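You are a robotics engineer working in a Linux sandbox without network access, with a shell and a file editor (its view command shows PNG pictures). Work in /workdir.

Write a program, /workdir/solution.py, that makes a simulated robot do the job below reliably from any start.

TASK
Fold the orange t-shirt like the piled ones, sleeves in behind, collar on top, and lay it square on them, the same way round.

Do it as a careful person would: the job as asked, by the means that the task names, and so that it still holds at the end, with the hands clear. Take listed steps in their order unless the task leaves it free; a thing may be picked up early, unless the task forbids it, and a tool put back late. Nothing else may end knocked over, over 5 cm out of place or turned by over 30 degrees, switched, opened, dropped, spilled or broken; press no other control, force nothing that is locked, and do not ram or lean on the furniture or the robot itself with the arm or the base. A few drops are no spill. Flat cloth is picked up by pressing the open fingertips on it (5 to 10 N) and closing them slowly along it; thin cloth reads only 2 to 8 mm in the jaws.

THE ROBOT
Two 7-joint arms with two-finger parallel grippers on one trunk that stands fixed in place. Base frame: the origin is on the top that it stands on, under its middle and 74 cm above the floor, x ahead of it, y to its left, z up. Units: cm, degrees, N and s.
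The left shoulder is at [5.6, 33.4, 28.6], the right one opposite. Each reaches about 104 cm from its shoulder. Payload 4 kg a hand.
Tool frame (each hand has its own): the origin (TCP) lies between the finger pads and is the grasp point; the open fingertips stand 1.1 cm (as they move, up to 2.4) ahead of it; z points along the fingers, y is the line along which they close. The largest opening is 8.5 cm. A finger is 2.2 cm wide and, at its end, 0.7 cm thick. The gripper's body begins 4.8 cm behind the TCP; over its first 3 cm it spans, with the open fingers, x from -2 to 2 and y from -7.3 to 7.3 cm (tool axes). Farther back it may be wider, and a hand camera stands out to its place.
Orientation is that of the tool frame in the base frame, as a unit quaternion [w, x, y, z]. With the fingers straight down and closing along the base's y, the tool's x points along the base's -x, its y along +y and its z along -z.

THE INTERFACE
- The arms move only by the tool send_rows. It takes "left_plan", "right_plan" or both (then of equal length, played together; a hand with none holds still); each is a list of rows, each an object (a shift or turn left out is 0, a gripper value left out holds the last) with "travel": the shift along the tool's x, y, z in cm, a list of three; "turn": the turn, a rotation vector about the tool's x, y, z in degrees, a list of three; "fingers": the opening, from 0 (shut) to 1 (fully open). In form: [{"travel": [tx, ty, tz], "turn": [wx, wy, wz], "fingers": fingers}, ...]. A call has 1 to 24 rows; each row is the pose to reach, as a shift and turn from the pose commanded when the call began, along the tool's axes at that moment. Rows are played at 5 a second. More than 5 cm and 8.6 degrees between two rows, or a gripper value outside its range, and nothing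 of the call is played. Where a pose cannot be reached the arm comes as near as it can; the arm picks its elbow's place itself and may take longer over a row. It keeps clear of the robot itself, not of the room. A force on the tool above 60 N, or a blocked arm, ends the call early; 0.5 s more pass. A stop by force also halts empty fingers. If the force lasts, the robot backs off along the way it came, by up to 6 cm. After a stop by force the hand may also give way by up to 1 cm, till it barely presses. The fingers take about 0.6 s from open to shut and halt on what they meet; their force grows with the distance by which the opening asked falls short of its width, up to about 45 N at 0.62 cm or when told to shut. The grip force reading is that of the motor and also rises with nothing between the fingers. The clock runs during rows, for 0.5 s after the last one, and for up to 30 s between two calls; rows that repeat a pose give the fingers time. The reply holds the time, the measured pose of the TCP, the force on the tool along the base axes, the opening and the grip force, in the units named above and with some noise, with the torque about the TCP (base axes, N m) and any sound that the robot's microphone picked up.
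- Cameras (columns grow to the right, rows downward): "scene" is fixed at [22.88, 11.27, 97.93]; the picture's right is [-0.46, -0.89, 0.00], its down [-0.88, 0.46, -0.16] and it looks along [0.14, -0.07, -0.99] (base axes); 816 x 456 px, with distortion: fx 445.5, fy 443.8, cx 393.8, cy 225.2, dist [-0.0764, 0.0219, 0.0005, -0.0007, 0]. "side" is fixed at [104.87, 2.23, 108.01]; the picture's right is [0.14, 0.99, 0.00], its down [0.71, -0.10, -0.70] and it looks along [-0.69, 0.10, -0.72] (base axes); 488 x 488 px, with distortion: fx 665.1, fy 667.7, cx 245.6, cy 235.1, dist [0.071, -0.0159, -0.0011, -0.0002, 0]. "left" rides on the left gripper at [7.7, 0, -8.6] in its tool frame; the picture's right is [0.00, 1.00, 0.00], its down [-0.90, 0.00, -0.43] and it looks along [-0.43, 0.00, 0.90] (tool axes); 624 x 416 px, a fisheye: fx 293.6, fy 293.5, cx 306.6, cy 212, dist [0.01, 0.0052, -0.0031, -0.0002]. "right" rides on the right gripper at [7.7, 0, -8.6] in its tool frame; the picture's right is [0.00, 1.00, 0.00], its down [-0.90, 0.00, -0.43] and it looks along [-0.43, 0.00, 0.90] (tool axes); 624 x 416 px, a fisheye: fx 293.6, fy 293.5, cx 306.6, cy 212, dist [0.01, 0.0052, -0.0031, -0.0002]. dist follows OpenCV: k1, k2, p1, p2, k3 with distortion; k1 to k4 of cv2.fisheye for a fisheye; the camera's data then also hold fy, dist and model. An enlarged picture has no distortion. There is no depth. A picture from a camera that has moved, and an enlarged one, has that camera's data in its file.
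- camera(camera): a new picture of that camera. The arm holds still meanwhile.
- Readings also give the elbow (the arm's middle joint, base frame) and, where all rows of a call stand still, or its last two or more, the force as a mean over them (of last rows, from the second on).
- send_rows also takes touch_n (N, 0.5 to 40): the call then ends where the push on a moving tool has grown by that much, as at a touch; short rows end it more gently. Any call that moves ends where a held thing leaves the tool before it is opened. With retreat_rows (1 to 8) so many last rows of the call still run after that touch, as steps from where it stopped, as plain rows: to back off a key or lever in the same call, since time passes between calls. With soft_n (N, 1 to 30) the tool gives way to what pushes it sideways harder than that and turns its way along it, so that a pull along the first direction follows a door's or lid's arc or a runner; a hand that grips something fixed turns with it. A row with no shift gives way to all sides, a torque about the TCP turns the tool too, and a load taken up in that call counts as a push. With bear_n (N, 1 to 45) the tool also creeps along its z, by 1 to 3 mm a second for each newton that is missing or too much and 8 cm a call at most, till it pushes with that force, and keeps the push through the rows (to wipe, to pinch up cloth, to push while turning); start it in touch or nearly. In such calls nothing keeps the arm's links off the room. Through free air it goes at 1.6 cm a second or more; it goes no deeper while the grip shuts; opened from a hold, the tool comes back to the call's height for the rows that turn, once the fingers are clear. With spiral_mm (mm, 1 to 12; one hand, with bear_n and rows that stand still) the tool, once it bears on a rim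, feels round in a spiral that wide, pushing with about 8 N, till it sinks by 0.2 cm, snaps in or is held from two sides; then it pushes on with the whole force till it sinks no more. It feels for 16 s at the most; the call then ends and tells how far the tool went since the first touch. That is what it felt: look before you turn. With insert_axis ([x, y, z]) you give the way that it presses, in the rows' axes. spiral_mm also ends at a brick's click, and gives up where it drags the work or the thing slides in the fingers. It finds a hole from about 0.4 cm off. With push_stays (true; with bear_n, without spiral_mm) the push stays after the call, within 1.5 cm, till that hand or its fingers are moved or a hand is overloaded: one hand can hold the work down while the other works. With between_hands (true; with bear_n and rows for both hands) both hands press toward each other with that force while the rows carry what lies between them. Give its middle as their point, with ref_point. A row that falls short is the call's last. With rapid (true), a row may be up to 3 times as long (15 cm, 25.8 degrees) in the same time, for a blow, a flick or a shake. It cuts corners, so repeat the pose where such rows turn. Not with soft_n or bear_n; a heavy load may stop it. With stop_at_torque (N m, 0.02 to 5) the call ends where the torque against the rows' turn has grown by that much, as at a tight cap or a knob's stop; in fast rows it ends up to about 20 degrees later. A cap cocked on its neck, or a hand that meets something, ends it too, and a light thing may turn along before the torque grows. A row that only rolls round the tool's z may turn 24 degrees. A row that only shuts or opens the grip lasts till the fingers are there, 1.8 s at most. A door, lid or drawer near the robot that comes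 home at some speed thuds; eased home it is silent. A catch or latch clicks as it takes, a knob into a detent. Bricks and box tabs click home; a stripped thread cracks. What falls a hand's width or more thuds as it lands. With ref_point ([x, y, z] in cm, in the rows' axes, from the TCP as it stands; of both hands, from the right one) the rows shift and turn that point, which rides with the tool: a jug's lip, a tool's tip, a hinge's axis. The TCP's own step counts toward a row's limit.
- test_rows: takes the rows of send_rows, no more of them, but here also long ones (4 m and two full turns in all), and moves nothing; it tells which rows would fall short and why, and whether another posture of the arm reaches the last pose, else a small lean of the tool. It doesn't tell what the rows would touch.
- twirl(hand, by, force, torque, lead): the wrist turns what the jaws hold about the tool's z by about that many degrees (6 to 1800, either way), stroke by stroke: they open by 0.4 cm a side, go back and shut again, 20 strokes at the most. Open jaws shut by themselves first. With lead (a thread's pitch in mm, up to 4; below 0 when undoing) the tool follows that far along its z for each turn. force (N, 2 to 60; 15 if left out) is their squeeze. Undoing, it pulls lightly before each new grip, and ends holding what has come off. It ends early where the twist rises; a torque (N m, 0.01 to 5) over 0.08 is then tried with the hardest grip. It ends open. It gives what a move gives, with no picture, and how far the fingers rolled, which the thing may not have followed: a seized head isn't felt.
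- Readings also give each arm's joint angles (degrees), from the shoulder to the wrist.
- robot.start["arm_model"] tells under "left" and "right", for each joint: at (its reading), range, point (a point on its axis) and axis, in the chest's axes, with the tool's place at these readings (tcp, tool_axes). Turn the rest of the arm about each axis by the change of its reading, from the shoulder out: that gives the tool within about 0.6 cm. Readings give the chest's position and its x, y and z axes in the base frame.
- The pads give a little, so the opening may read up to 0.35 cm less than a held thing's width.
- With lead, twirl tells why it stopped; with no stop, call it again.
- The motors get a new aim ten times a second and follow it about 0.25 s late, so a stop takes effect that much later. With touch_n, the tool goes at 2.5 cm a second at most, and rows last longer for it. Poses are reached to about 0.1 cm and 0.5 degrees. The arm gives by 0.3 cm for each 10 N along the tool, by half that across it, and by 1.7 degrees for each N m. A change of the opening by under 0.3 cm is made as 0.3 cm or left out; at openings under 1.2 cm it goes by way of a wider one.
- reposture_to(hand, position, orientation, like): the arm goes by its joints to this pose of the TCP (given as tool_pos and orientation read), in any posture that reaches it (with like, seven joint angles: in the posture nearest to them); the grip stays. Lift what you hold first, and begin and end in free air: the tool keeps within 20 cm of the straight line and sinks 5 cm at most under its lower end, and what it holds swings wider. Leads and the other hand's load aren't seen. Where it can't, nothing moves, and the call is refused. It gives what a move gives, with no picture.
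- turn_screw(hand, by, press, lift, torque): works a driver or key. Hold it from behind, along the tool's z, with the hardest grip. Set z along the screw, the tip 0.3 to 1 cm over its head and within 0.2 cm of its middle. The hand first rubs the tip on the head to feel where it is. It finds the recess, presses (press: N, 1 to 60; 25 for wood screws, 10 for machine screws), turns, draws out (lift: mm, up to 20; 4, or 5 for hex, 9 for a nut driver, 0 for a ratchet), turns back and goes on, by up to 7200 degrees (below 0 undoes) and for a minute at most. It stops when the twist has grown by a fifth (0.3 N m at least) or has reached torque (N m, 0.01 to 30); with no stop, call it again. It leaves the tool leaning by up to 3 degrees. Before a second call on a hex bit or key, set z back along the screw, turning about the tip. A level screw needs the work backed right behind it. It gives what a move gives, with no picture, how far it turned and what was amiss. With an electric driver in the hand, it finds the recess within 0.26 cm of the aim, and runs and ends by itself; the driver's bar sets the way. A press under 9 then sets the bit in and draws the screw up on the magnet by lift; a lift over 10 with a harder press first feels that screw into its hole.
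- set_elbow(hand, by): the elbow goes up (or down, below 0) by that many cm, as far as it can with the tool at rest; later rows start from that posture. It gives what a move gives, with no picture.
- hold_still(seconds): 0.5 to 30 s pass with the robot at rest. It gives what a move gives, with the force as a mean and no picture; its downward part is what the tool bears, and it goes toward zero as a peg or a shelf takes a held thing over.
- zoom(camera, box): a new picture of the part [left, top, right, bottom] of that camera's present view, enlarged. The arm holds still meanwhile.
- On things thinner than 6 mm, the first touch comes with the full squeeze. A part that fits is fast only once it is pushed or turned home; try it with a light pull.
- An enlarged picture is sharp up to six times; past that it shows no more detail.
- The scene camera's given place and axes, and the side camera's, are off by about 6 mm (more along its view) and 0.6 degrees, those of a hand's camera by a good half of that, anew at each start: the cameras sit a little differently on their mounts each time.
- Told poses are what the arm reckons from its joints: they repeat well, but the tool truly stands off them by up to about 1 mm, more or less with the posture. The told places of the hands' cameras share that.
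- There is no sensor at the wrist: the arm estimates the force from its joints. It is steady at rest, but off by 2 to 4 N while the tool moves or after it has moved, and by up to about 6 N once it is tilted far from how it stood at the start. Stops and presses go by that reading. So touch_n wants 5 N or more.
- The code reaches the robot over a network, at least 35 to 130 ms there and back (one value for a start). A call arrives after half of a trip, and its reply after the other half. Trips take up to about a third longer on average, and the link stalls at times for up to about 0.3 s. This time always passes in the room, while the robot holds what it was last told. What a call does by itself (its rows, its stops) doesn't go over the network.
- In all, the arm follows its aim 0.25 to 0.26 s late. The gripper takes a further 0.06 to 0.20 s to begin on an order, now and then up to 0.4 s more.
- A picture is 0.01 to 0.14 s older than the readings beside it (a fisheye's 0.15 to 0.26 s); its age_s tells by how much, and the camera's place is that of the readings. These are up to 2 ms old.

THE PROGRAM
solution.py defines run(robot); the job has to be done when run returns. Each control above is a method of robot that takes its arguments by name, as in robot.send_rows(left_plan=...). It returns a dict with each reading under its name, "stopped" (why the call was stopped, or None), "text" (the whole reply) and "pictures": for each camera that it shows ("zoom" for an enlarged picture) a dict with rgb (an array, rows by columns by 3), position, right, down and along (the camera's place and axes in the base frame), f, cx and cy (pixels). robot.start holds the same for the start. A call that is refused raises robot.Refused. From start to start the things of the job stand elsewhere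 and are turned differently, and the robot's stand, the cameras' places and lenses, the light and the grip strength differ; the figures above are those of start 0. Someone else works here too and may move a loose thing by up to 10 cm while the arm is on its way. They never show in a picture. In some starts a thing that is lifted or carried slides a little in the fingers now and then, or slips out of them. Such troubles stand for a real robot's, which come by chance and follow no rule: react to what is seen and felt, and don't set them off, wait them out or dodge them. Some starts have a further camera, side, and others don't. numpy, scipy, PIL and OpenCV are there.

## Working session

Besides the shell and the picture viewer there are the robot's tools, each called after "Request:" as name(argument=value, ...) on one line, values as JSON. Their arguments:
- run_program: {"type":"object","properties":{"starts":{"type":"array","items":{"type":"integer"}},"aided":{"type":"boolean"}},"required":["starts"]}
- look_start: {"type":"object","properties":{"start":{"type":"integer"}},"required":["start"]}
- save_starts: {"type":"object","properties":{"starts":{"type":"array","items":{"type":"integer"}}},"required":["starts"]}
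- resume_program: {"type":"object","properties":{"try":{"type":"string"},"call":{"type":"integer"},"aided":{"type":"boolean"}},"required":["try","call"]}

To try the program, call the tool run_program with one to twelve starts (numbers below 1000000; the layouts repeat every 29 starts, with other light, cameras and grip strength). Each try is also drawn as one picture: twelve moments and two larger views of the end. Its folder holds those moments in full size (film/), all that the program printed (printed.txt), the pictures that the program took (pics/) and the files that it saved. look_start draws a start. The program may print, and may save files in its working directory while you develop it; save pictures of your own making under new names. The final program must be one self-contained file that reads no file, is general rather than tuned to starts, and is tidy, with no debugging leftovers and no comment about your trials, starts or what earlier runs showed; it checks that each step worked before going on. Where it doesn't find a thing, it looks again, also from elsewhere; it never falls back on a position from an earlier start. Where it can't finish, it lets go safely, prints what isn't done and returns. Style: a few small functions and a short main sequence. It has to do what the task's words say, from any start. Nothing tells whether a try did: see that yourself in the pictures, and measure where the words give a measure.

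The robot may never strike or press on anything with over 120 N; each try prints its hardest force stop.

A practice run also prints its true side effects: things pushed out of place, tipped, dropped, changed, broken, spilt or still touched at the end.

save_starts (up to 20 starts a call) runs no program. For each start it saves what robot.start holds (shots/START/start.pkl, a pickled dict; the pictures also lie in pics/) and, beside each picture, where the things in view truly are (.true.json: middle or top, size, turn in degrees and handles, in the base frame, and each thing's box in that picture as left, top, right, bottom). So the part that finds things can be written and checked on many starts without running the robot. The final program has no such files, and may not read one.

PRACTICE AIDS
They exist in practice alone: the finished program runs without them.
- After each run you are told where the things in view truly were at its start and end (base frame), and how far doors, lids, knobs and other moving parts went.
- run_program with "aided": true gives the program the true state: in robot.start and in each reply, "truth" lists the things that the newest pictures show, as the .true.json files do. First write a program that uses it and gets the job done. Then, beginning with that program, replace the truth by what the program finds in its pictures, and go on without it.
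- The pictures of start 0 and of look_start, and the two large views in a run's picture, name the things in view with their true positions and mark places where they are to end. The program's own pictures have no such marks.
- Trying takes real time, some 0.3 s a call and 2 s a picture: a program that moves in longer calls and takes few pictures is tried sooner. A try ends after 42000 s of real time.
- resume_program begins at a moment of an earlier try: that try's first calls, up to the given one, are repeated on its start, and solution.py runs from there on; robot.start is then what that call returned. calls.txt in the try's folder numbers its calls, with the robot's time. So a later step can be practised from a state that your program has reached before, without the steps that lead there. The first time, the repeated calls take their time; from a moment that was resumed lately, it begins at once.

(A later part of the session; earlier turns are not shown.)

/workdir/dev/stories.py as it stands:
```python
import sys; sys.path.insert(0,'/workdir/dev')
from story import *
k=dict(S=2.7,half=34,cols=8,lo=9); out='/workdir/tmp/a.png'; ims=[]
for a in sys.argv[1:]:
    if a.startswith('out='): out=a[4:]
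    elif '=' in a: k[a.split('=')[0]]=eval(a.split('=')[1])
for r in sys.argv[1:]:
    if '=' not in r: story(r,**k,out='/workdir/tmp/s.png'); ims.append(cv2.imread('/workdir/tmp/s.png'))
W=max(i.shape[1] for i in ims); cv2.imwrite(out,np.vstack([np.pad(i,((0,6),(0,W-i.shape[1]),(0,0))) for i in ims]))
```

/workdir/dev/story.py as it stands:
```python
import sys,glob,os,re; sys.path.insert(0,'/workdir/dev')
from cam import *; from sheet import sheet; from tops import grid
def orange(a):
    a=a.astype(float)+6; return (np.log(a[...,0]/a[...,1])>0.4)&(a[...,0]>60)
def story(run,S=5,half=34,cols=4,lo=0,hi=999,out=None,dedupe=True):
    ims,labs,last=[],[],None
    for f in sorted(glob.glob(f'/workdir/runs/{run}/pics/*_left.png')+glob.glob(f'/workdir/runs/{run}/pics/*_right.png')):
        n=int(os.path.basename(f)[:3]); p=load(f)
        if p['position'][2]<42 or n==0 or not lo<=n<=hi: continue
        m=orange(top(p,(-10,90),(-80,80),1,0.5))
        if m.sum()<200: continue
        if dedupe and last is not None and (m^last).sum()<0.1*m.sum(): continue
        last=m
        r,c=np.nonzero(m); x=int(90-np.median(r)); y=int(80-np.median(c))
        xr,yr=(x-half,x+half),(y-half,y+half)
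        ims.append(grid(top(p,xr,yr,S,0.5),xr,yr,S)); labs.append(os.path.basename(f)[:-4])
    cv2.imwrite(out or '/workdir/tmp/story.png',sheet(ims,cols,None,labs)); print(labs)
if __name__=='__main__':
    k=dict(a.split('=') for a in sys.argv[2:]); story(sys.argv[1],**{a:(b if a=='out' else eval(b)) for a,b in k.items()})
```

```bash
cd /workdir; python3 dev/brief.py 019_start408 019_start428 019_start421 019_start414 019_start420 019_start417 2>&1 | cut -c1-330
```

```text
== 019_start408

13 t38 [1.75 1.72 0.87 1.26 1.16 1.96] draw_out r(22,-5,0)0.4 ->r(35,-47) 
30 t70 [] open_out l(30,-8,1)0.36 r(35,-47,0)0.49 taut44 ->l(14,-8) r(7,-51) 
48 t104 [0.50 0.49 0.41 1.25 1.23 1.28] spread l(40,-24,0)0.33 r(34,-50,0)0.36 ->l(24,-0) r(51,-5) 
67 t141 [0.60 0.59 0.21 0.96 RTT 0.88] tuck l(46,-8,0)0.23 r(38,-44,0)0.36 ->l(48,-8) r(40,-44) 
83 t169 [0.82] tuck l(29,-5,0)0.4 r(24,-42,1)0.33 ->l(28,-5) r(23,-42) <box (34.2,-25.5) -100.4 43.5 x 19.5> 
101 t198 [0.80] pile_up l(29,-24,0)0.63 r(41,-26,1)0.53 
    105 pile_up/pile_up/carry !! None ['left hand out of reach, approached as far as the arm can: row 6 (row 6: joint 4 at its end (1 is at the shoulder); short by 0.7 cm and 3.0 degrees)']
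 
    106 pile_up/pile_up/carry !! stopped in row 1 (left hand): the arm was blocked (forearm on something outside); the commanded pose is now th
 
    107 carry/unwind/settle !! None ['hardest press of base, trunk or arm so far: 75 N', 'stops so far: 1']
 <Setback: a hand was held up> 
    108 recovering/put_down/glide !! None ['hardest press of base, trunk or arm so far: 75 N', 'stops so far: 1']
 
    109 recovering/put_down/travel !! None ['hardest press of base, trunk or arm so far: 75 N', 'stops so far: 1']
 
    110 recovering/put_down/carry !! None ['hardest press of base, trunk or arm so far: 75 N', 'stops so far: 1']
 ->l(33,-22) 
    113 recovering/let_go/glide !! None ['hardest press of base, trunk or arm so far: 75 N', 'stops so far: 1']
 
    114 look_for_shirt/look_at/travel !! None ['hardest press of base, trunk or arm so far: 75 N', 'stops so far: 1']
 
    115 look_at/unwind/settle !! None ['hardest press of base, trunk or arm so far: 75 N', 'stops so far: 1']
 <Setback: the shirt is out of shape> 
    117 look_for_shirt/look_at/travel !! None ['hardest press of base, trunk or arm so far: 75 N', 'stops so far: 1']
 
    119 draw_out/pinch/travel !! None ['hardest press of base, trunk or arm so far: 75 N', 'stops so far: 1']
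 
    121 lay_flat/draw_out/pinch !! None ['hardest press of base, trunk or arm so far: 75 N', 'stops so far: 1']
 
123 t248 [1.58 1.91 1.81 1.46 1.63 1.61 2.02] draw_out r(26,-25,1)0.43 
    123 draw_out/pinch/press_and_close !! None ['hardest press of base, trunk or arm so far: 75 N', 'stops so far: 1']
 
    124 draw_out/hang/carry !! None ['hardest press of base, trunk or arm so far: 75 N', 'stops so far: 1']
 
    125 draw_out/hang/carry !! None ['hardest press of base, trunk or arm so far: 75 N', 'stops so far: 1']
 
    128 lay_flat/draw_out/carry !! None ['hardest press of base, trunk or arm so far: 75 N', 'stops so far: 1']
 ->r(35,-48) 
    131 draw_out/let_go/glide !! None ['hardest press of base, trunk or arm so far: 75 N', 'stops so far: 1']
 
    132 look_for_shirt/look_at/travel !! None ['hardest press of base, trunk or arm so far: 75 N', 'stops so far: 1']
 
    133 look_at/unwind/settle !! None ['hardest press of base, trunk or arm so far: 75 N', 'stops so far: 1']
 
    135 open_out/pinch/travel !! None ['hardest press of base, trunk or arm so far: 75 N', 'stops so far: 1']
 
    138 lay_flat/open_out/pinch !! None ['hardest press of base, trunk or arm so far: 75 N', 'stops so far: 1']
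 
141 t284 [] open_out l(36,-11,0)0.2 r(34,-48,0)0.36 
    141 open_out/pinch/press_and_close !! None ['hardest press of base, trunk or arm so far: 75 N', 'stops so far: 1']
 
    142 open_out/hang/carry !! None ['hardest press of base, trunk or arm so far: 75 N', 'stops so far: 1']
 taut44 
    146 lay_flat/open_out/stretch !! None ['hardest press of base, trunk or arm so far: 75 N', 'stops so far: 1']
 
    147 lay_flat/open_out/carry !! None ['hardest press of base, trunk or arm so far: 75 N', 'stops so far: 1']
 ->l(14,-9) r(7,-52) 
    150 open_out/let_go/glide !! None ['hardest press of base, trunk or arm so far: 75 N', 'stops so far: 1']
 
    151 look_for_shirt/look_at/travel !! None ['hardest press of base, trunk or arm so far: 75 N', 'stops so far: 1']
 
    153 draw_out/pinch/travel !! None ['hardest press of base, trunk or arm so far: 75 N', 'stops so far: 1']
 
    155 lay_flat/draw_out/pinch !! None ['hardest press of base, trunk or arm so far: 75 N', 'stops so far: 1']
 
157 t316 [1.82 1.30 0.39 1.15 1.09 1.71] draw_out l(18,-9,0)0.36 
    157 draw_out/pinch/press_and_close !! None ['hardest press of base, trunk or arm so far: 75 N', 'stops so far: 1']
 
    158 draw_out/hang/carry !! None ['hardest press of base, trunk or arm so far: 75 N', 'stops so far: 1']
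 
    161 lay_flat/draw_out/carry !! None ['hardest press of base, trunk or arm so far: 75 N', 'stops so far: 1']
 ->l(22,-45) 
    164 draw_out/let_go/glide !! None ['hardest press of base, trunk or arm so far: 75 N', 'stops so far: 1']
 
    165 look_for_shirt/look_at/travel !! None ['hardest press of base, trunk or arm so far: 75 N', 'stops so far: 1']
 
    167 open_out/pinch/travel !! None ['hardest press of base, trunk or arm so far: 75 N', 'stops so far: 1']
 
    170 lay_flat/open_out/pinch !! None ['hardest press of base, trunk or arm so far: 75 N', 'stops so far: 1']
 
173 t349 [] open_out l(41,-12,1)0.49 r(23,-44,0)0.36 
    173 open_out/pinch/press_and_close !! None ['hardest press of base, trunk or arm so far: 75 N', 'stops so far: 1']
 
    174 open_out/hang/carry !! None ['hardest press of base, trunk or arm so far: 75 N', 'stops so far: 1']
 taut43 
    178 lay_flat/open_out/stretch !! None ['hardest press of base, trunk or arm so far: 75 N', 'stops so far: 1']
 
    179 lay_flat/open_out/carry !! None ['hardest press of base, trunk or arm so far: 75 N', 'stops so far: 1']
 ->l(14,-10) r(7,-52) 
    182 open_out/let_go/glide !! None ['hardest press of base, trunk or arm so far: 75 N', 'stops so far: 1']
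 
    183 look_for_shirt/look_at/travel !! None ['hardest press of base, trunk or arm so far: 75 N', 'stops so far: 1']
 
    185 draw_out/pinch/travel !! None ['hardest press of base, trunk or arm so far: 75 N', 'stops so far: 1']
 
    187 lay_flat/draw_out/pinch !! None ['hardest press of base, trunk or arm so far: 75 N', 'stops so far: 1']
 
189 t381 [1.22 1.18 0.67 0.70 0.91 1.65] draw_out r(16,-7,0)0.4 
    189 draw_out/pinch/press_and_close !! None ['hardest press of base, trunk or arm so far: 75 N', 'stops so far: 1']
 
    190 draw_out/hang/carry !! None ['hardest press of base, trunk or arm so far: 75 N', 'stops so far: 1']
 
    193 lay_flat/draw_out/carry !! None ['hardest press of base, trunk or arm so far: 75 N', 'stops so far: 1']
 ->r(35,-48) 
    196 draw_out/let_go/glide !! None ['hardest press of base, trunk or arm so far: 75 N', 'stops so far: 1']
 
    197 look_for_shirt/look_at/travel !! None ['hardest press of base, trunk or arm so far: 75 N', 'stops so far: 1']
 
    198 look_at/unwind/settle !! None ['hardest press of base, trunk or arm so far: 75 N', 'stops so far: 1']
 
    200 open_out/pinch/travel !! None ['hardest press of base, trunk or arm so far: 75 N', 'stops so far: 1']
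 
    203 lay_flat/open_out/pinch !! None ['hardest press of base, trunk or arm so far: 75 N', 'stops so far: 1']
 
206 t413 [] open_out l(28,-10,0)0.4 r(34,-48,1)0.63 
    206 open_out/pinch/press_and_close !! None ['hardest press of base, trunk or arm so far: 75 N', 'stops so far: 1']
 
    207 open_out/hang/carry !! None ['hardest press of base, trunk or arm so far: 75 N', 'stops so far: 1']
 taut46 
    211 lay_flat/open_out/stretch !! None ['hardest press of base, trunk or arm so far: 75 N', 'stops so far: 1']
 
    212 lay_flat/open_out/carry !! None ['hardest press of base, trunk or arm so far: 75 N', 'stops so far: 1']
 ->l(15,-8) r(7,-52) 
    215 open_out/let_go/glide !! None ['hardest press of base, trunk or arm so far: 75 N', 'stops so far: 1']
 
    216 look_for_shirt/look_at/travel !! None ['hardest press of base, trunk or arm so far: 75 N', 'stops so far: 1']
 
    217 look_at/unwind/settle !! None ['hardest press of base, trunk or arm so far: 75 N', 'stops so far: 1']
 
    219 draw_out/pinch/travel !! None ['hardest press of base, trunk or arm so far: 75 N', 'stops so far: 1']
 
    221 lay_flat/draw_out/pinch !! None ['hardest press of base, trunk or arm so far: 75 N', 'stops so far: 1']
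 
223 t446 [1.28 1.28 0.53 0.82 0.76 1.50] draw_out r(38,-20,0)0.36 
    223 draw_out/pinch/press_and_close !! None ['hardest press of base, trunk or arm so far: 75 N', 'stops so far: 1']
 
    224 draw_out/hang/carry !! None ['hardest press of base, trunk or arm so far: 75 N', 'stops so far: 1']
 
    227 lay_flat/draw_out/carry !! None ['hardest press of base, trunk or arm so far: 75 N', 'stops so far: 1']
 ->r(35,-47) 
    230 draw_out/let_go/glide !! None ['hardest press of base, trunk or arm so far: 75 N', 'stops so far: 1']
 
    231 look_for_shirt/look_at/travel !! None ['hardest press of base, trunk or arm so far: 75 N', 'stops so far: 1']
 
    233 open_out/pinch/travel !! None ['hardest press of base, trunk or arm so far: 75 N', 'stops so far: 1']
 
    236 lay_flat/open_out/pinch !! None ['hardest press of base, trunk or arm so far: 75 N', 'stops so far: 1']
 
239 t474 [] open_out l(36,-5,0)0.4 r(35,-47,0)0.36 
    239 open_out/pinch/press_and_close !! None ['hardest press of base, trunk or arm so far: 75 N', 'stops so far: 1']
 
    240 open_out/hang/carry !! None ['hardest press of base, trunk or arm so far: 75 N', 'stops so far: 1']
 taut50 
    244 lay_flat/open_out/stretch !! None ['hardest press of base, trunk or arm so far: 75 N', 'stops so far: 1']
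 
    245 lay_flat/open_out/carry !! None ['hardest press of base, trunk or arm so far: 75 N', 'stops so far: 1']
 <wall>
== 019_start428

13 t38 [1.73 1.72 1.45 1.27 1.17 1.96] draw_out r(26,-1,0)0.59 ->r(35,-48) 
30 t67 [] open_out l(23,-10,0)0.16 r(34,-48,0)0.65 <Setback: the fingers caught too little cloth> ->l(23,-10) r(34,-48) 
38 t87 [1.36 1.16 0.51 1.15 1.08 1.61] draw_out r(34,-47,0)0.72 ->r(35,-47) 
54 t115 [] open_out l(23,-12,1)0.32 r(34,-49,0)0.43 taut51 
    58 lay_flat/open_out/stretch !! stopped in row 2 (left hand): the held thing left the tool; the commanded pose is now the measured one
 <Setback: the shirt has slipped from the fingers> ->r(33,-22) 
73 t150 [1.89 1.73 1.27 1.63 1.56 1.97] draw_out r(30,-34,1)0.49 ->r(35,-47) 
89 t178 [] open_out l(38,-13,0)0.43 r(35,-46,0)0.59 taut41 ->l(14,-13) r(6,-52) 
106 t210 [1.46 1.33 0.53 0.94 0.66 1.58] draw_out l(17,-12,0)0.43 ->l(20,-45) 
123 t242 [] open_out l(40,-8,0)0.4 r(21,-45,0)0.65 taut50 ->l(15,-7) r(6,-56) 
142 t278 [1.51 1.27 0.64 0.44 0.83 1.52] spread l(35,-39,1)0.29 r(14,-52,1)0.36 ->l(18,-40) r(43,-45) 
160 t318 [0.29 0.29 0.23 0.53 RFF] spread l(20,-5,0)0.4 r(47,-8,0)0.43 ->l(25,-0) r(51,-5) 
178 t353 [0.45 0.44 0.17 0.73 RTT 0.67] tuck l(46,-8,0)0.49 r(40,-44,0)0.4 ->l(48,-8) r(42,-44) 
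194 t379 [0.76] tuck l(29,-5,0)0.52 r(26,-42,1)0.4 ->l(28,-5) r(25,-42) <box (35.0,-25.5) -97.4 43.6 x 18.5> 
212 t409 [0.82] pile_up l(29,-24,1)0.72 r(41,-25,1)0.85 ->l(27,23) r(34,13) <flaws {edges: 0.55, size: 0.65, sticks: 0.38, is: 0.63, front: 0.01, pile: 0.07}> <Folding again: its size is not that of the others> <box (22.9,13.4) -147.5 23.0 x 20.2> 
233 t448 [] spread l(13,14,5)0.36 r(20,4,5)0.43 ->l(24,-45) r(36,-47) 
247 t478 [1.67 1.31 0.49 1.23 1.12 1.44] draw_out r(45,-8,0)0.49 <wall>
== 019_start421

13 t36 [1.74 1.73 1.30 1.28 1.21 1.97] draw_out r(22,-3,0)0.45 ->r(30,-50) 
30 t66 [] open_out l(23,-12,1)0.25 r(29,-50,0)0.36 taut45 ->l(14,-8) r(7,-52) 
48 t99 [0.48 0.48 0.49 1.25 1.25 1.29] spread l(39,-26,0)0.36 r(31,-51,1)0.31 ->l(51,-36) r(28,-49) 
68 t138 [0.46 0.46 0.33 0.80 RTT 0.75] tuck l(14,-11,0)0.36 r(30,-44,0)0.36 ->l(12,-12) r(28,-45) 
84 t163 [0.75] tuck l(28,-4,0)0.45 r(44,-37,0)0.31 ->l(28,-3) r(45,-36) <box (27.2,-23.6) 116.6 43.0 x 18.5> 
103 t192 [0.64] pile_up l(33,-22,1)0.81 r(23,-27,1)0.64 ->l(41,12) r(35,2) <flaws {edges: 0.41, size: 0.2, sticks: 0.41, is: 0.5, front: 0.65, pile: 0.0}> <Folding again: its front is not in the middle on top> <box (30.8,11.5) 149.4 22.2 x 19.5> 
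123 t224 [] spread l(27,21,5)0.0 r(22,10,5)0.08 <Setback: the fingers caught too little cloth> ->l(27,21) r(22,10) 
133 t244 [2.18 1.52 1.62 1.27 1.31 1.84] draw_out r(28,23,5)0.59 ->r(30,-50) 
149 t272 [] open_out l(28,-13,1)0.45 r(29,-50,1)0.59 taut44 ->l(14,-8) r(7,-51) 
165 t304 [2.20 1.14 0.42 1.28 1.32 1.63] draw_out l(15,-7,0)0.36 ->l(23,-48) 
182 t336 [] open_out l(31,-8,1)0.36 r(22,-47,1)0.2 taut48 ->l(15,-6) r(6,-53) 
200 t369 [1.38 1.37 0.55 0.84 0.55 1.67] spread l(18,-3,0)0.2 r(31,-25,0)0.31 ->l(13,-5) r(13,-30) 
217 t406 [0.43 0.41 0.47 1.16 1.18 1.27] spread l(46,-10,0)0.36 r(46,-36,0)0.36 ->l(51,-36) r(28,-49) 
236 t443 [0.50 0.49 0.32 0.56 RTT 0.52] tuck l(13,-11,0)0.48 r(28,-43,1)0.39 ->l(11,-12) r(27,-44) 
252 t466 [0.61] tuck l(25,-4,0)0.39 r(43,-36,0)0.31 ->l(26,-3) r(44,-35) <box (25.9,-23.6) 118.6 42.8 x 19.3> <wall>
== 019_start414

14 t39 [1.87 1.73 0.83 1.28 1.19 1.97] draw_out l(28,11,1)0.47 ->l(13,-15) 
31 t67 [] open_out l(30,18,1)0.31 r(13,-14,0)0.39 taut44 <Setback: the shirt has slipped from the fingers> ->r(28,3) 
51 t104 [2.03 1.78 1.39 1.69 1.73 2.00] draw_out l(38,3,1)0.39 ->l(12,-15) 
67 t131 [] open_out l(36,12,1)0.44 r(13,-14,1)0.31 taut42 ->l(25,32) r(11,-6) 
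83 t159 [1.38 0.96 0.55 1.14 1.14 1.33] draw_out l(28,29,1)0.36 ->l(13,-15) 
100 t188 [] open_out l(41,11,0)0.39 r(13,-14,1)0.39 taut47 ->l(26,34) r(10,-8) 
118 t220 [1.46 1.27 0.57 0.66 0.58 1.55] spread l(31,31,1)0.36 r(42,8,0)0.39 ->l(22,27) r(46,18) 
136 t254 [0.48 0.47 0.20 0.68 RTT 0.70] tuck l(28,24,0)0.31 r(13,-8,0)0.47 ->l(26,24) r(11,-7) 
152 t278 [0.50] tuck l(42,18,0)0.44 r(29,-15,0)0.39 ->l(42,18) r(30,-15) <box (27.2,5.9) 68.3 41.9 x 19.6> 
170 t306 [0.45] pile_up l(32,2,0)0.73 r(22,6,1)0.75 ->l(56,31) r(48,25) <flaws {edges: 0.16, size: 0.18, sticks: 0.48, is: 0.57, front: 0.41, pile: 0.0}> <Folding again: it is not square> <box (47.1,35.6) 126.4 23.1 x 18.6> 
190 t348 [] spread l(48,45,5)0.29 r(38,38,5)0.29 ->l(22,32) r(12,26) 
205 t380 [1.18 1.18 0.53 1.29 1.01 1.41] draw_out l(27,-12,0)0.39 ->l(12,-15) 
222 t410 [] open_out l(32,20,1)0.36 r(13,-16,1)0.39 taut48 ->l(26,36) r(10,-9) 
238 t439 [1.41 1.26 0.60 0.70 0.68 1.48] draw_out l(29,38,1)0.36 ->l(12,-15) 
256 t471 [] open_out l(42,10,0)0.44 r(13,-15,1)0.44 taut43 ->l(26,33) r(11,-7) 
274 t504 [0.70 0.69 0.34 1.34] spread l(44,23,4)0.0 r(40,-3,0)0.29 <Setback: the fingers caught too little cloth> ->l(44,23) r(40,-3) 
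284 t527 [1.34 0.57 0.49 1.00 1.11 1.31] spread l(46,21,0)0.52 r(39,-2,0)0.44 <wall>
== 019_start420

13 t36 [1.75 1.69 0.91 1.28 1.17 1.97] draw_out l(32,14,0)0.52 ->l(17,-8) 
30 t65 [] open_out l(37,26,1)0.36 r(17,-8,0)0.47 taut44 ->l(26,31) r(11,-10) 
48 t99 [0.51 0.52 0.57 1.24 1.26 1.29] spread l(48,12,0)0.39 r(35,-11,0)0.31 ->l(36,-20) r(9,-15) 
67 t138 [0.55 0.54 0.24 0.84 RTT 0.79] tuck l(20,22,1)0.36 r(14,-13,0)0.36 ->l(18,22) r(12,-13) 
83 t162 [0.72] tuck l(36,20,0)0.31 r(31,-16,0)0.36 ->l(37,20) r(32,-16) <box (25.6,3.8) 81.5 42.9 x 19.6> 
101 t190 [0.68] pile_up l(32,1,0)0.75 r(20,4,1)0.73 ->l(65,27) r(59,16) <flaws {edges: 0.65, size: 0.76, sticks: 0.35, is: 0.55, front: 0.1, pile: 0.0}> <Folding again: its size is not that of the others> <box (54.7,26.3) 145.3 24.4 x 20.1> 
120 t222 [] spread l(51,36,5)0.39 r(45,26,5)0.0 <Setback: the fingers caught too little cloth> ->l(51,36) r(45,26) 
130 t242 [2.30 0.88 1.27 1.24 1.27 1.82] draw_out l(53,37,4)0.6 ->l(25,-7) 
147 t270 [] open_out l(20,31,1)0.39 r(25,-7,1)0.68 taut44 ->l(26,31) r(11,-9) 
163 t298 [1.63 1.11 0.54 1.14 0.89 1.55] draw_out l(29,32,1)0.39 ->l(25,-8) 
180 t330 [] open_out l(36,34,0)0.39 r(25,-6,0)0.36 taut51 ->l(27,36) r(10,-11) 
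197 t363 [1.44 1.24 0.51 0.77 0.67 1.45] draw_out l(30,38,1)0.36 ->l(25,-7) 
213 t391 [] open_out l(28,28,2)0.36 r(24,-8,0)0.36 taut43 <Setback: the shirt has slipped from the fingers> ->r(26,3) 
231 t424 [1.84 1.84 2.27 1.74 1.76 2.04] draw_out l(23,-1,0)0.47 ->l(25,-8) 
247 t452 [] open_out l(23,30,1)0.36 r(26,-7,0)0.39 taut43 ->l(25,30) r(11,-9) 
263 t478 [1.65 1.27 0.59 0.92 0.72 1.69] draw_out l(28,32,1)0.39 <wall>
== 019_start417

13 t37 [1.79 1.72 0.82 1.27 1.16 1.96] draw_out l(41,18,0)0.4 ->l(33,-20) 
30 t67 [] open_out l(30,18,1)0.48 r(32,-20,1)0.6 taut43 ->l(28,30) r(13,-9) 
49 t99 [0.62 0.55 0.54 1.24 1.25 1.28] spread l(50,12,0)0.29 r(39,-12,0)0.4 ->l(38,-20) r(12,-15) 
67 t128 [0.65 0.64 0.24 0.95 RTT 0.88] tuck l(24,23,1)0.36 r(17,-12,0)0.32 ->l(22,24) r(15,-12) 
84 t152 [0.75] tuck l(40,21,0)0.29 r(33,-16,0)0.36 ->l(40,21) r(34,-16) <box (28.3,4.8) 80.7 43.3 x 19.2> 
103 t183 [0.68] pile_up l(34,3,0)0.68 r(22,5,1)0.72 ->l(59,30) r(47,26) <flaws {edges: 0.31, size: 0.5, sticks: 0.4, is: 0.49, front: 0.12, pile: 0.0}> <Folding again: its size is not that of the others> <box (50.4,36.7) 110.4 23.0 x 20.3> 
123 t218 [] spread l(54,46,5)0.29 r(42,42,5)0.36 ->l(27,28) r(17,24) 
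137 t250 [1.15 1.14 0.75 1.21 1.13 1.36] draw_out r(18,23,0)0.29 ->r(58,2) 
153 t279 [] open_out l(57,4,0)0.43 r(19,8,0)0.24 taut46 ->l(28,32) r(13,-11) 
170 t313 [1.98 0.98 0.53 1.16 1.10 1.35] draw_out l(13,-14,0)0.32 ->l(25,-20) 
187 t346 [] open_out l(39,20,1)0.29 r(25,-19,1)0.32 taut48 ->l(29,33) r(12,-12) 
204 t377 [1.39 1.04 0.57 1.28 1.25 1.36] draw_out l(30,28,1)0.32 ->l(25,-20) 
221 t407 [] open_out l(37,17,0)0.0 r(24,-19,1)0.36 <Setback: the fingers caught too little cloth> ->l(37,17) r(24,-19) 
229 t423 [1.51 1.36 1.16 1.02 1.05 1.74] draw_out l(25,-20,1)0.65 ->l(25,-20) 
246 t455 [] open_out l(40,14,0)0.29 r(25,-20,1)0.84 taut46 ->l(28,32) r(13,-11) 
262 t483 [1.90 1.04 0.51 1.13 0.98 1.52] draw_out l(31,30,0)0.32 ->l(25,-20) 
278 t513 [] open_out l(52,14,0)0.36 r(26,-18,0)0.36 taut49 ->l(29,35) r(13,-11) <wall>
```

```bash
cd /workdir; python3 dev/stories.py 019_start408 019_start428 019_start421 cols=10 >/dev/null; cp tmp/a.png tmp/b.png; python3 dev/stories.py 019_start414 019_start420 019_start417 cols=10 > /dev/null
```

```text
(no output)
```

View /workdir/tmp/b.png

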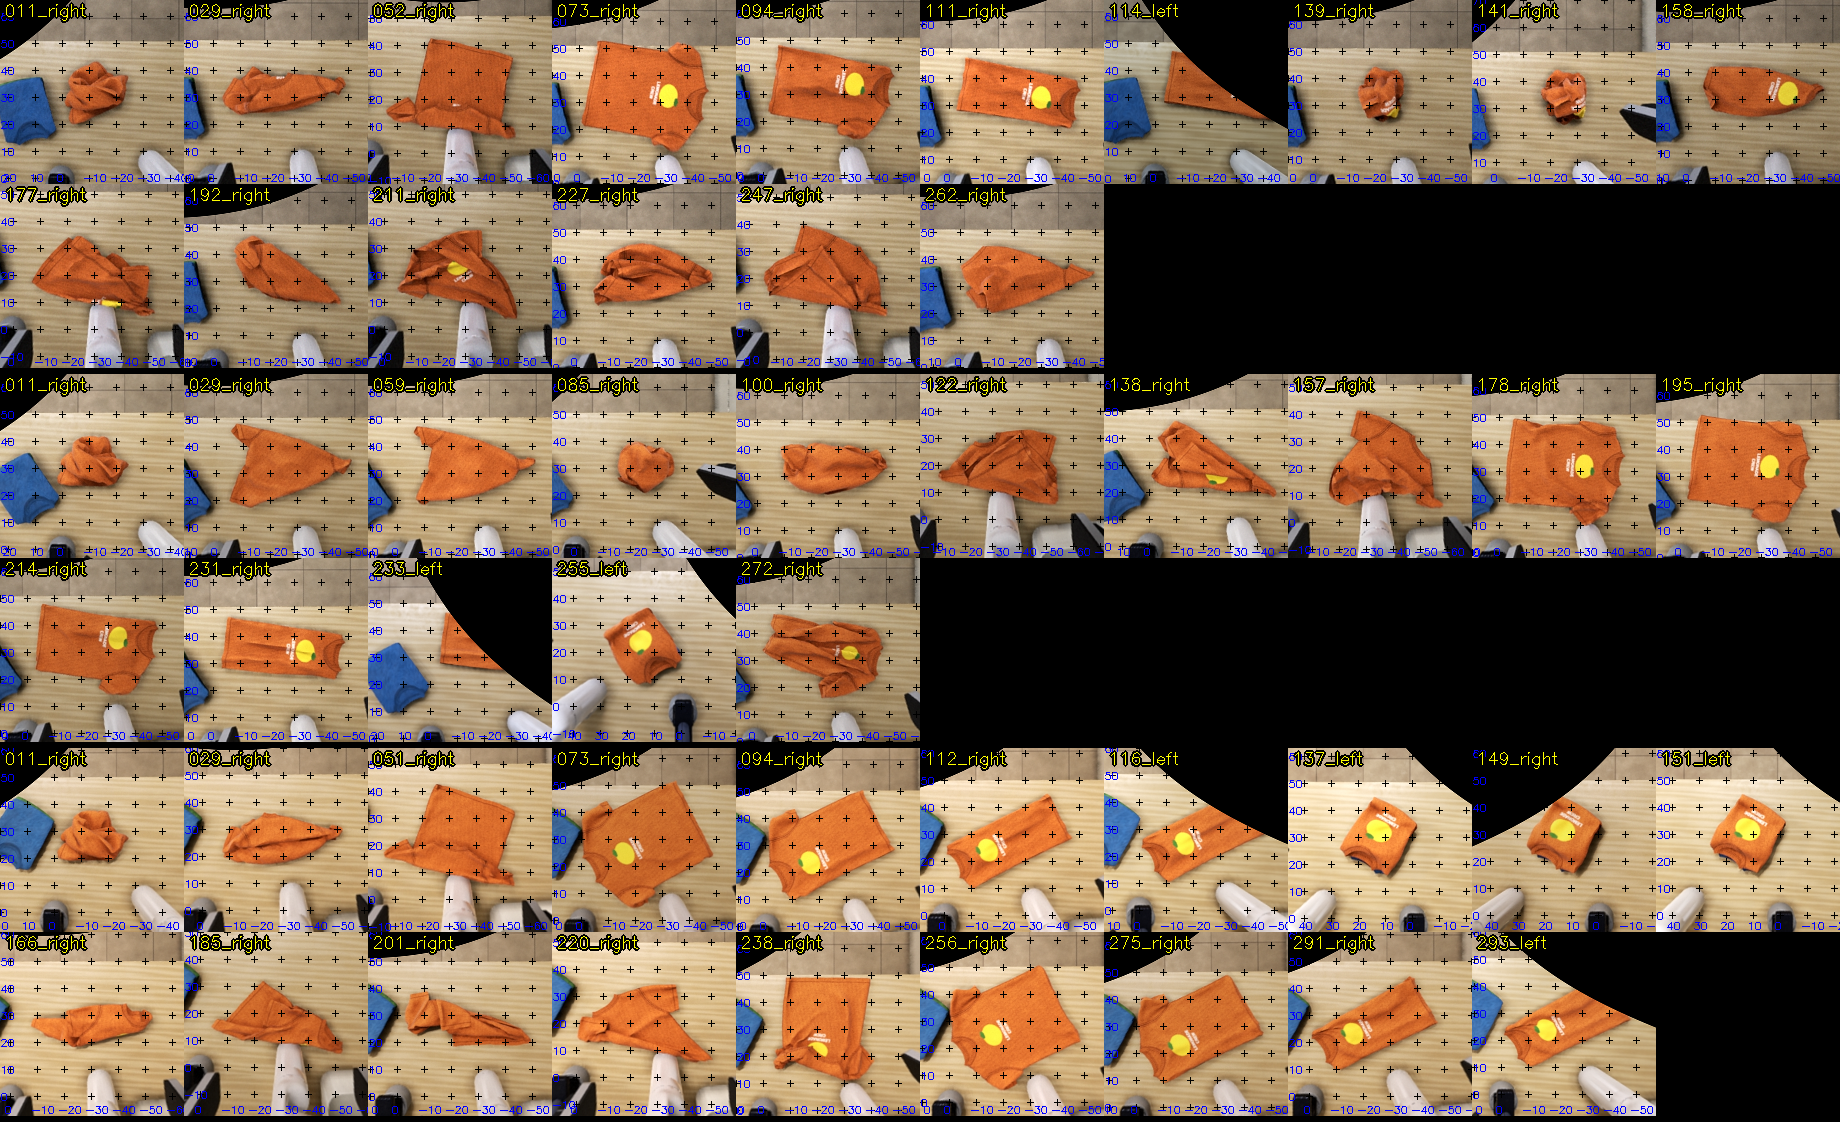

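View /workdir/tmp/a.png

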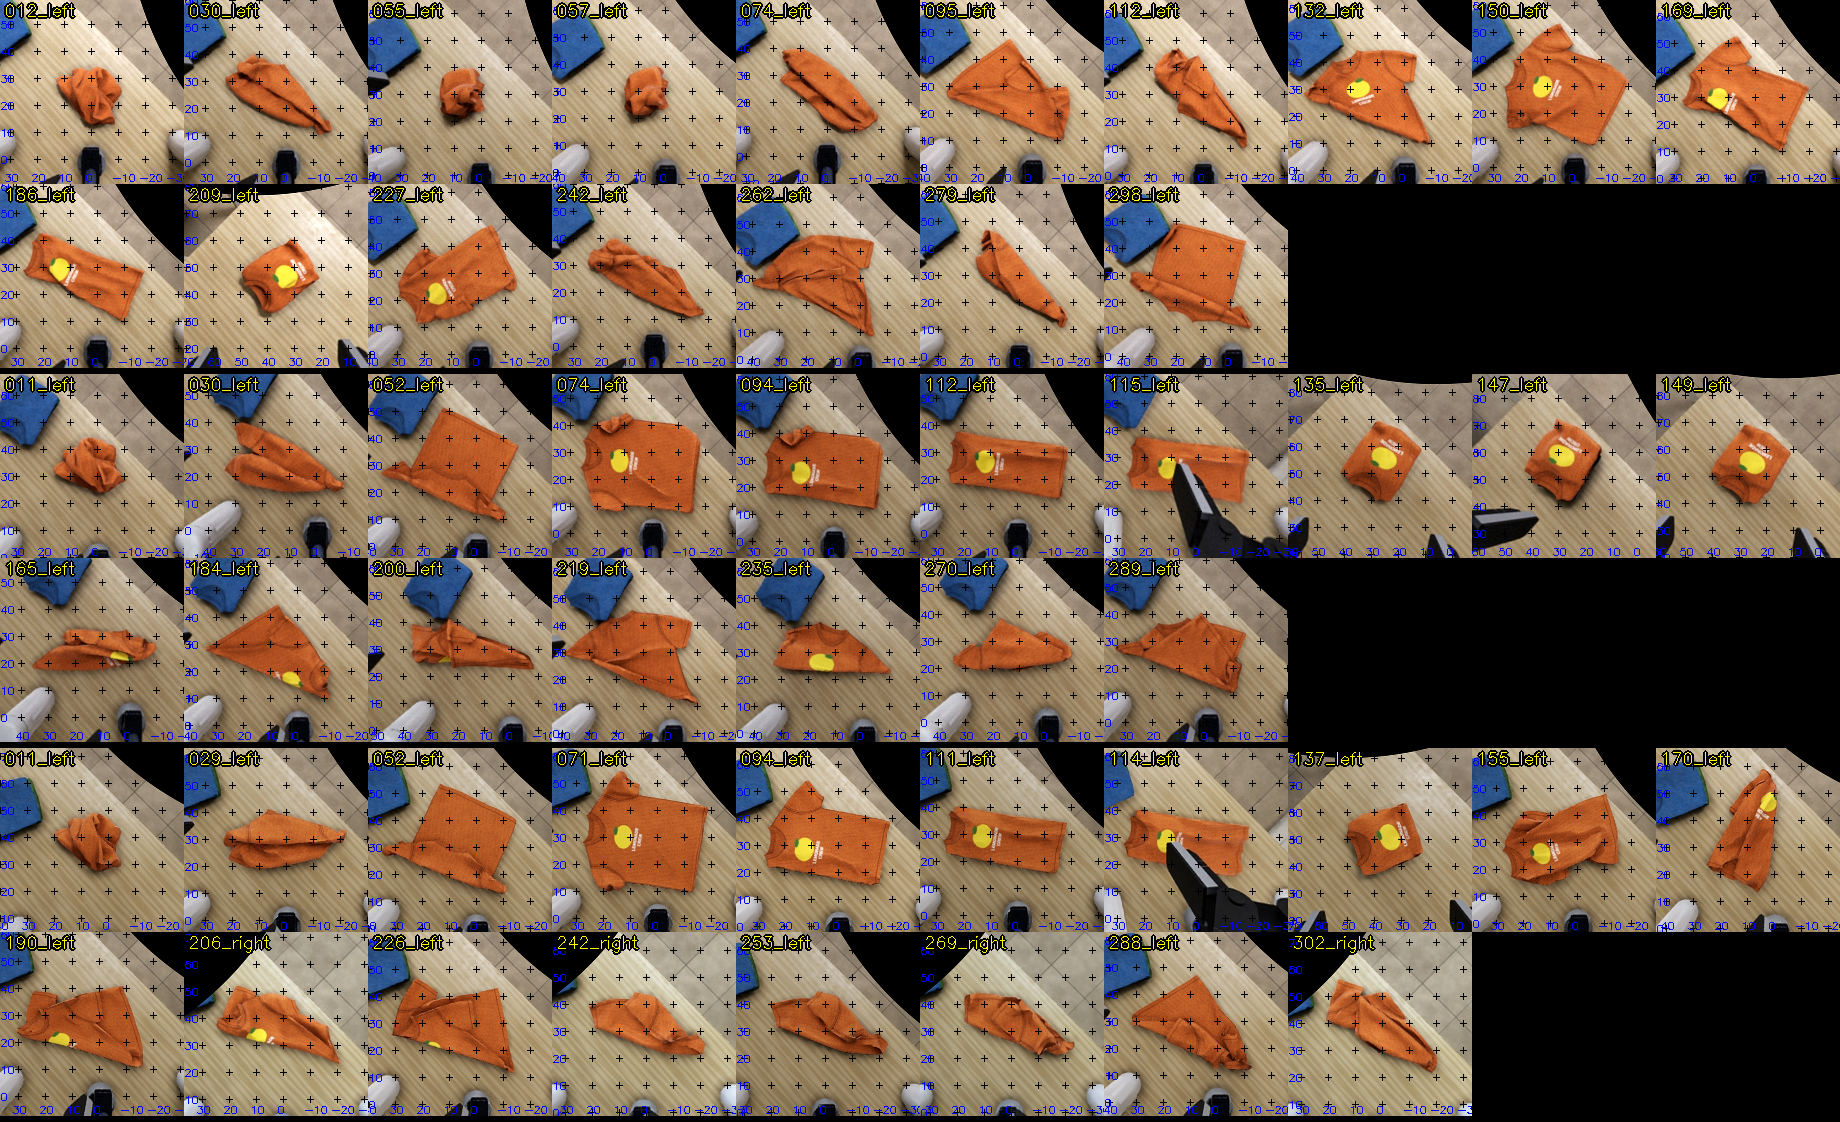

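```bash
cd /workdir; sed -i "s/and \"None \['stops so far\" not in l/and \"None ['stops so far\" not in l and \"None ['hardest\" not in l/" dev/brief.py; grep -E "^(9[3-9]|10[0-9]|11[0-3]) " runs/019_start408/log.txt | cut -c1-420; sed -n '/^10[4-7]/p' runs/019_start408/calls.txt | cut -c1-300
```

```text
93 t185.9 w2426 look_for_pile/look_at/travel  | l [29.5,8.4,45.9,-46.3,1.5,-1.1] F[-0,-1,1] w8.51 ff0 q[39,4,-8,70,1,104,-1] | r [32.6,-37.8,44,-10,0.2,0.2] F[-1,1,-1] w8.48 ff0 q[-0,-6,9,83,1,102,-1]
94 t185.9 w2429 pile_up/look_for_pile/look_at left TRUTH own [[41.9,-5.7,0.2],[32.2,-3.9,0.4],[34.8,-38.9,0.5],[29.3,-36.6,0.1]] neck [30.3,-46.2,0.2] open 0.53 top 3.0
95 t189.5 w2438 pile_up/pinch/travel  | l [28.6,-23.5,12.3,-10.4,9.5,-1.9] F[-1,-0,0] w6.04 ff0 q[72,45,-1,70,11,61,-68] | r [40.3,-25.7,12.3,-10.3,-19.9,3.5] F[-1,1,2] w6.01 ff0 q[8,32,3,99,-7,68,-12]
96 t189.5 w2439 pile_up/pinch/check_unmoved left TRUTH own [[41.9,-5.7,0.2],[32.2,-3.9,0.4],[34.8,-38.9,0.5],[29.3,-36.6,0.1]] neck [30.3,-46.2,0.2] open 0.53 top 3.0
97 t189.5 w2441 pile_up/pinch/check_unmoved right TRUTH own [[41.9,-5.7,0.2],[32.2,-3.9,0.4],[34.8,-38.9,0.5],[29.3,-36.6,0.1]] neck [30.3,-46.2,0.2] open 0.53 top 3.0
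98 t191.8 w2451 pile_up/pile_up/pinch  | l [28.8,-23.4,2.2,-10.4,10,-1.7] F[-0,-0,-0] w6.04 ff0 q[73,52,0,76,12,48,-70] | r [40.4,-25.6,2.5,-10.7,-19.7,3.7] F[-2,1,-0] w6.01 ff0 q[8,42,2,104,-9,54,-10]
99 t193.9 w2493 pile_up/pinch/press_and_close  | l [28.8,-23.6,0.1,-10.4,10,-1.9] F[-1,-1,4] w5.71 ff2 q[73,54,1,76,12,46,-70] !! stopped in row 1 (left hand): TOUCH li 
100 t195.9 w2544 pile_up/pinch/press_and_close  | r [40.4,-25.6,0.1,-10.7,-19.7,3.7] F[-2,2,4] w6.01 ff0 q[8,45,2,104,-9,51,-10] !! stopped in row 1 (right hand): TOUCH l 
101 t197.7 w2591 pile_up/pinch/press_and_close  | l [29,-23.8,0.5,-10.5,10.1,-2.4] F[-2,1,6] w0.63 ff21 q[73,54,1,76,12,45,-70] | r [40.7,-25.6,0.6,-10.7,-19.7,3.6] F[-5,2,14] w0.53 ff9 q[8,45,2,103,-9,52,-10]
102 t203.0 w2730 pile_up/hang/carry  | l [12.1,14.8,28.9,-76.7,51.8,-9.9] F[-1,3,-0] w0.59 ff20 q[102,4,-46,131,35,92,-86] | r [14.5,3.8,28.6,-76.2,-19.4,28.4] F[-3,0,-0] w0.4 ff31 q[34,1,-14,116,-39,60,-105]
103 t203.0 w2734 pile_up/pile_up/hang scene TRUTH own [[14.8,4.4,10.2],[15.7,16.8,12.2],[13.6,6.5,14.8],[14,10.2,14.5]] neck [12.2,8.1,8.2] open 0.12 top 31.3
104 t203.0 w2739 pile_up/pile_up/hang side TRUTH own [[15,4.6,10.1],[15.5,16.9,12.2],[13.5,6.6,14.7],[13.9,10.3,14.5]] neck [11.9,8.3,8.2] open 0.12 top 31.2
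105 t206.2 w2809 pile_up/pile_up/carry  | l [16.4,15.9,22.1,-75.9,24,-16.5] F[-2,0,-2] w0.59 ff20 q[90,-28,-9,145,28,53,-38] | r [19.5,5.2,21.6,-76.1,-19.3,28.4] F[-3,1,1] w0.4 ff31 q[32,13,-13,118,-41,51,-94] !! None ['left hand out of reach, approached as far as the arm can: row 6 (row 6: joint 4 at its end (1 is at the shoulder); short by 0.7 cm and 3.0 degrees)']
106 t211.4 w2926 pile_up/pile_up/carry  | l [16.2,15.7,22.2,-76.9,23.2,-16.6] F[-3,1,-1] w0.59 ff20 q[15,-45,-27,144,-22,50,47] | r [19.5,5.2,21.6,-76.1,-19.3,28.4] F[-3,0,1] w0.4 ff31 q[32,13,-13,118,-41,51,-94] !! stopped in row 1 (left hand): the arm was blocked (forearm on something outside); the commanded pose is now th 
107 t214.1 w3005 carry/unwind/settle  | l [16.2,15.7,22.1,-76.9,23.1,-16.5] F[-2,1,-2] w0.59 ff20 q[42,-36,-25,144,-0,44,11] !! None ['hardest press of base, trunk or arm so far: 75 N', 'stops so far: 1']
108 t216.1 w3076 recovering/put_down/glide  | l [16.3,15.8,45,-76.9,0.1,-0.4] F[-1,0,0] w0.59 ff20 q[45,-14,-9,87,-2,106,23] | r [19.5,5.2,45.1,-76.1,-25.3,43.3] F[-2,1,1] w0.4 ff31 q[22,-0,-9,98,-50,84,-101] !! None ['hardest press of base, trunk or arm so far: 75 N', 'stops so far: 1']
109 t221.2 w3188 recovering/put_down/travel  | l [32.9,-22,49.9,-63.9,-0.4,-35] F[-4,0,-3] w0.59 ff20 q[53,21,0,52,-21,79,10] | r [32.5,-37.7,44.1,-10.2,0.2,-0.2] F[-2,0,0] w2.48 ff0 q[30,-8,33,83,4,103,-6] !! None ['hardest press of base, trunk or arm so far: 75 N', 'stops so far: 1']
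110 t223.8 w3235 recovering/put_down/carry  | l [33.2,-21.9,8.9,-63.6,0.5,-9.9] F[-2,-1,-1] w0.59 ff20 q[63,44,4,78,-9,49,8] | r [32.6,-37.7,44,-9.8,0.1,0.2] F[-2,-0,1] w2.48 ff0 q[30,-7,34,83,4,103,-5] !! None ['hardest press of base, trunk or arm so far: 75 N', 'stops so far: 1']
111 t223.8 w3239 fold_and_pile/recovering/put_down scene TRUTH own [[33.8,-22.3,0.2],[35.1,-18.9,0.6],[29.5,-26.4,1],[40.2,-30.4,0.1]] neck [31,-22.7,0.2] open 0.17 top 11.4
112 t223.8 w3244 fold_and_pile/recovering/put_down side TRUTH own [[33.8,-22.3,0.2],[35.1,-18.9,0.6],[29.5,-26.4,1],[40.2,-30.4,0.1]] neck [31,-22.7,0.2] open 0.17 top 11.4
113 t227.1 w3283 recovering/let_go/glide  | l [33.2,-22,20.8,-63.6,0.4,-9.7] F[-2,-0,0] w2.48 ff0 q[63,38,4,67,-7,67,6] !! None ['hardest press of base, trunk or arm so far: 75 N', 'stops so far: 1']
104 203.2 s camera
105 206.2 s send_rows
106 211.4 s send_rows
107 214.1 s reposture_to
```

```bash
cd /workdir && wc -l src/*.py && cat src/a_base.py
```

```text
   68 src/a_base.py
  211 src/b_see.py
  271 src/c_arm.py
  653 src/d_job.py
 1203 total
"""Fold the orange t-shirt like the piled ones and lay it square on them.

Places on the table are complex numbers (x + iy, cm) and directions are unit complex numbers.
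A tool pose is [x, y, z, yaw, lean x, lean y]: the fingers point down but for the lean, and
yaw is the bearing of the hand's camera.
"""
import contextlib
import itertools
from collections import namedtuple

import cv2
import numpy as np
from scipy import ndimage
from scipy.spatial import cKDTree
from scipy.spatial.transform import Rotation


class Setback(Exception):
    """A step did not come out as it should."""


class Impasse(Exception):
    """The job cannot be finished."""


def heading(degrees):
    return np.exp(1j * np.radians(degrees))


def bearing(direction):
    return np.degrees(np.angle(direction))


def unit(vector):
    return vector / (np.abs(vector) + 1e-9)


def wrap(degrees):
    return (degrees + 180) % 360 - 180


def over(value):
    return np.maximum(value, 0)


def cheapest(results):
    return min(results, key=lambda result: result[0])


def xy(places):
    return np.stack([np.real(places), np.imag(places)], -1)


def trace(corners, step=0.5):
    """Evenly spaced points along a line through the corners."""
    corners = np.asarray(corners, complex)
    along = np.r_[0, np.cumsum(np.abs(np.diff(corners)))]
    return np.interp(np.arange(step / 2, along[-1], step), along, corners)


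class Frame(namedtuple("Frame", "origin ahead")):
    """A place and a direction on the table; local points are ahead + i * leftward."""

    def world(self, local):
        return self.origin + self.ahead * local

    def local(self, world):
        return (world - self.origin) / self.ahead
```

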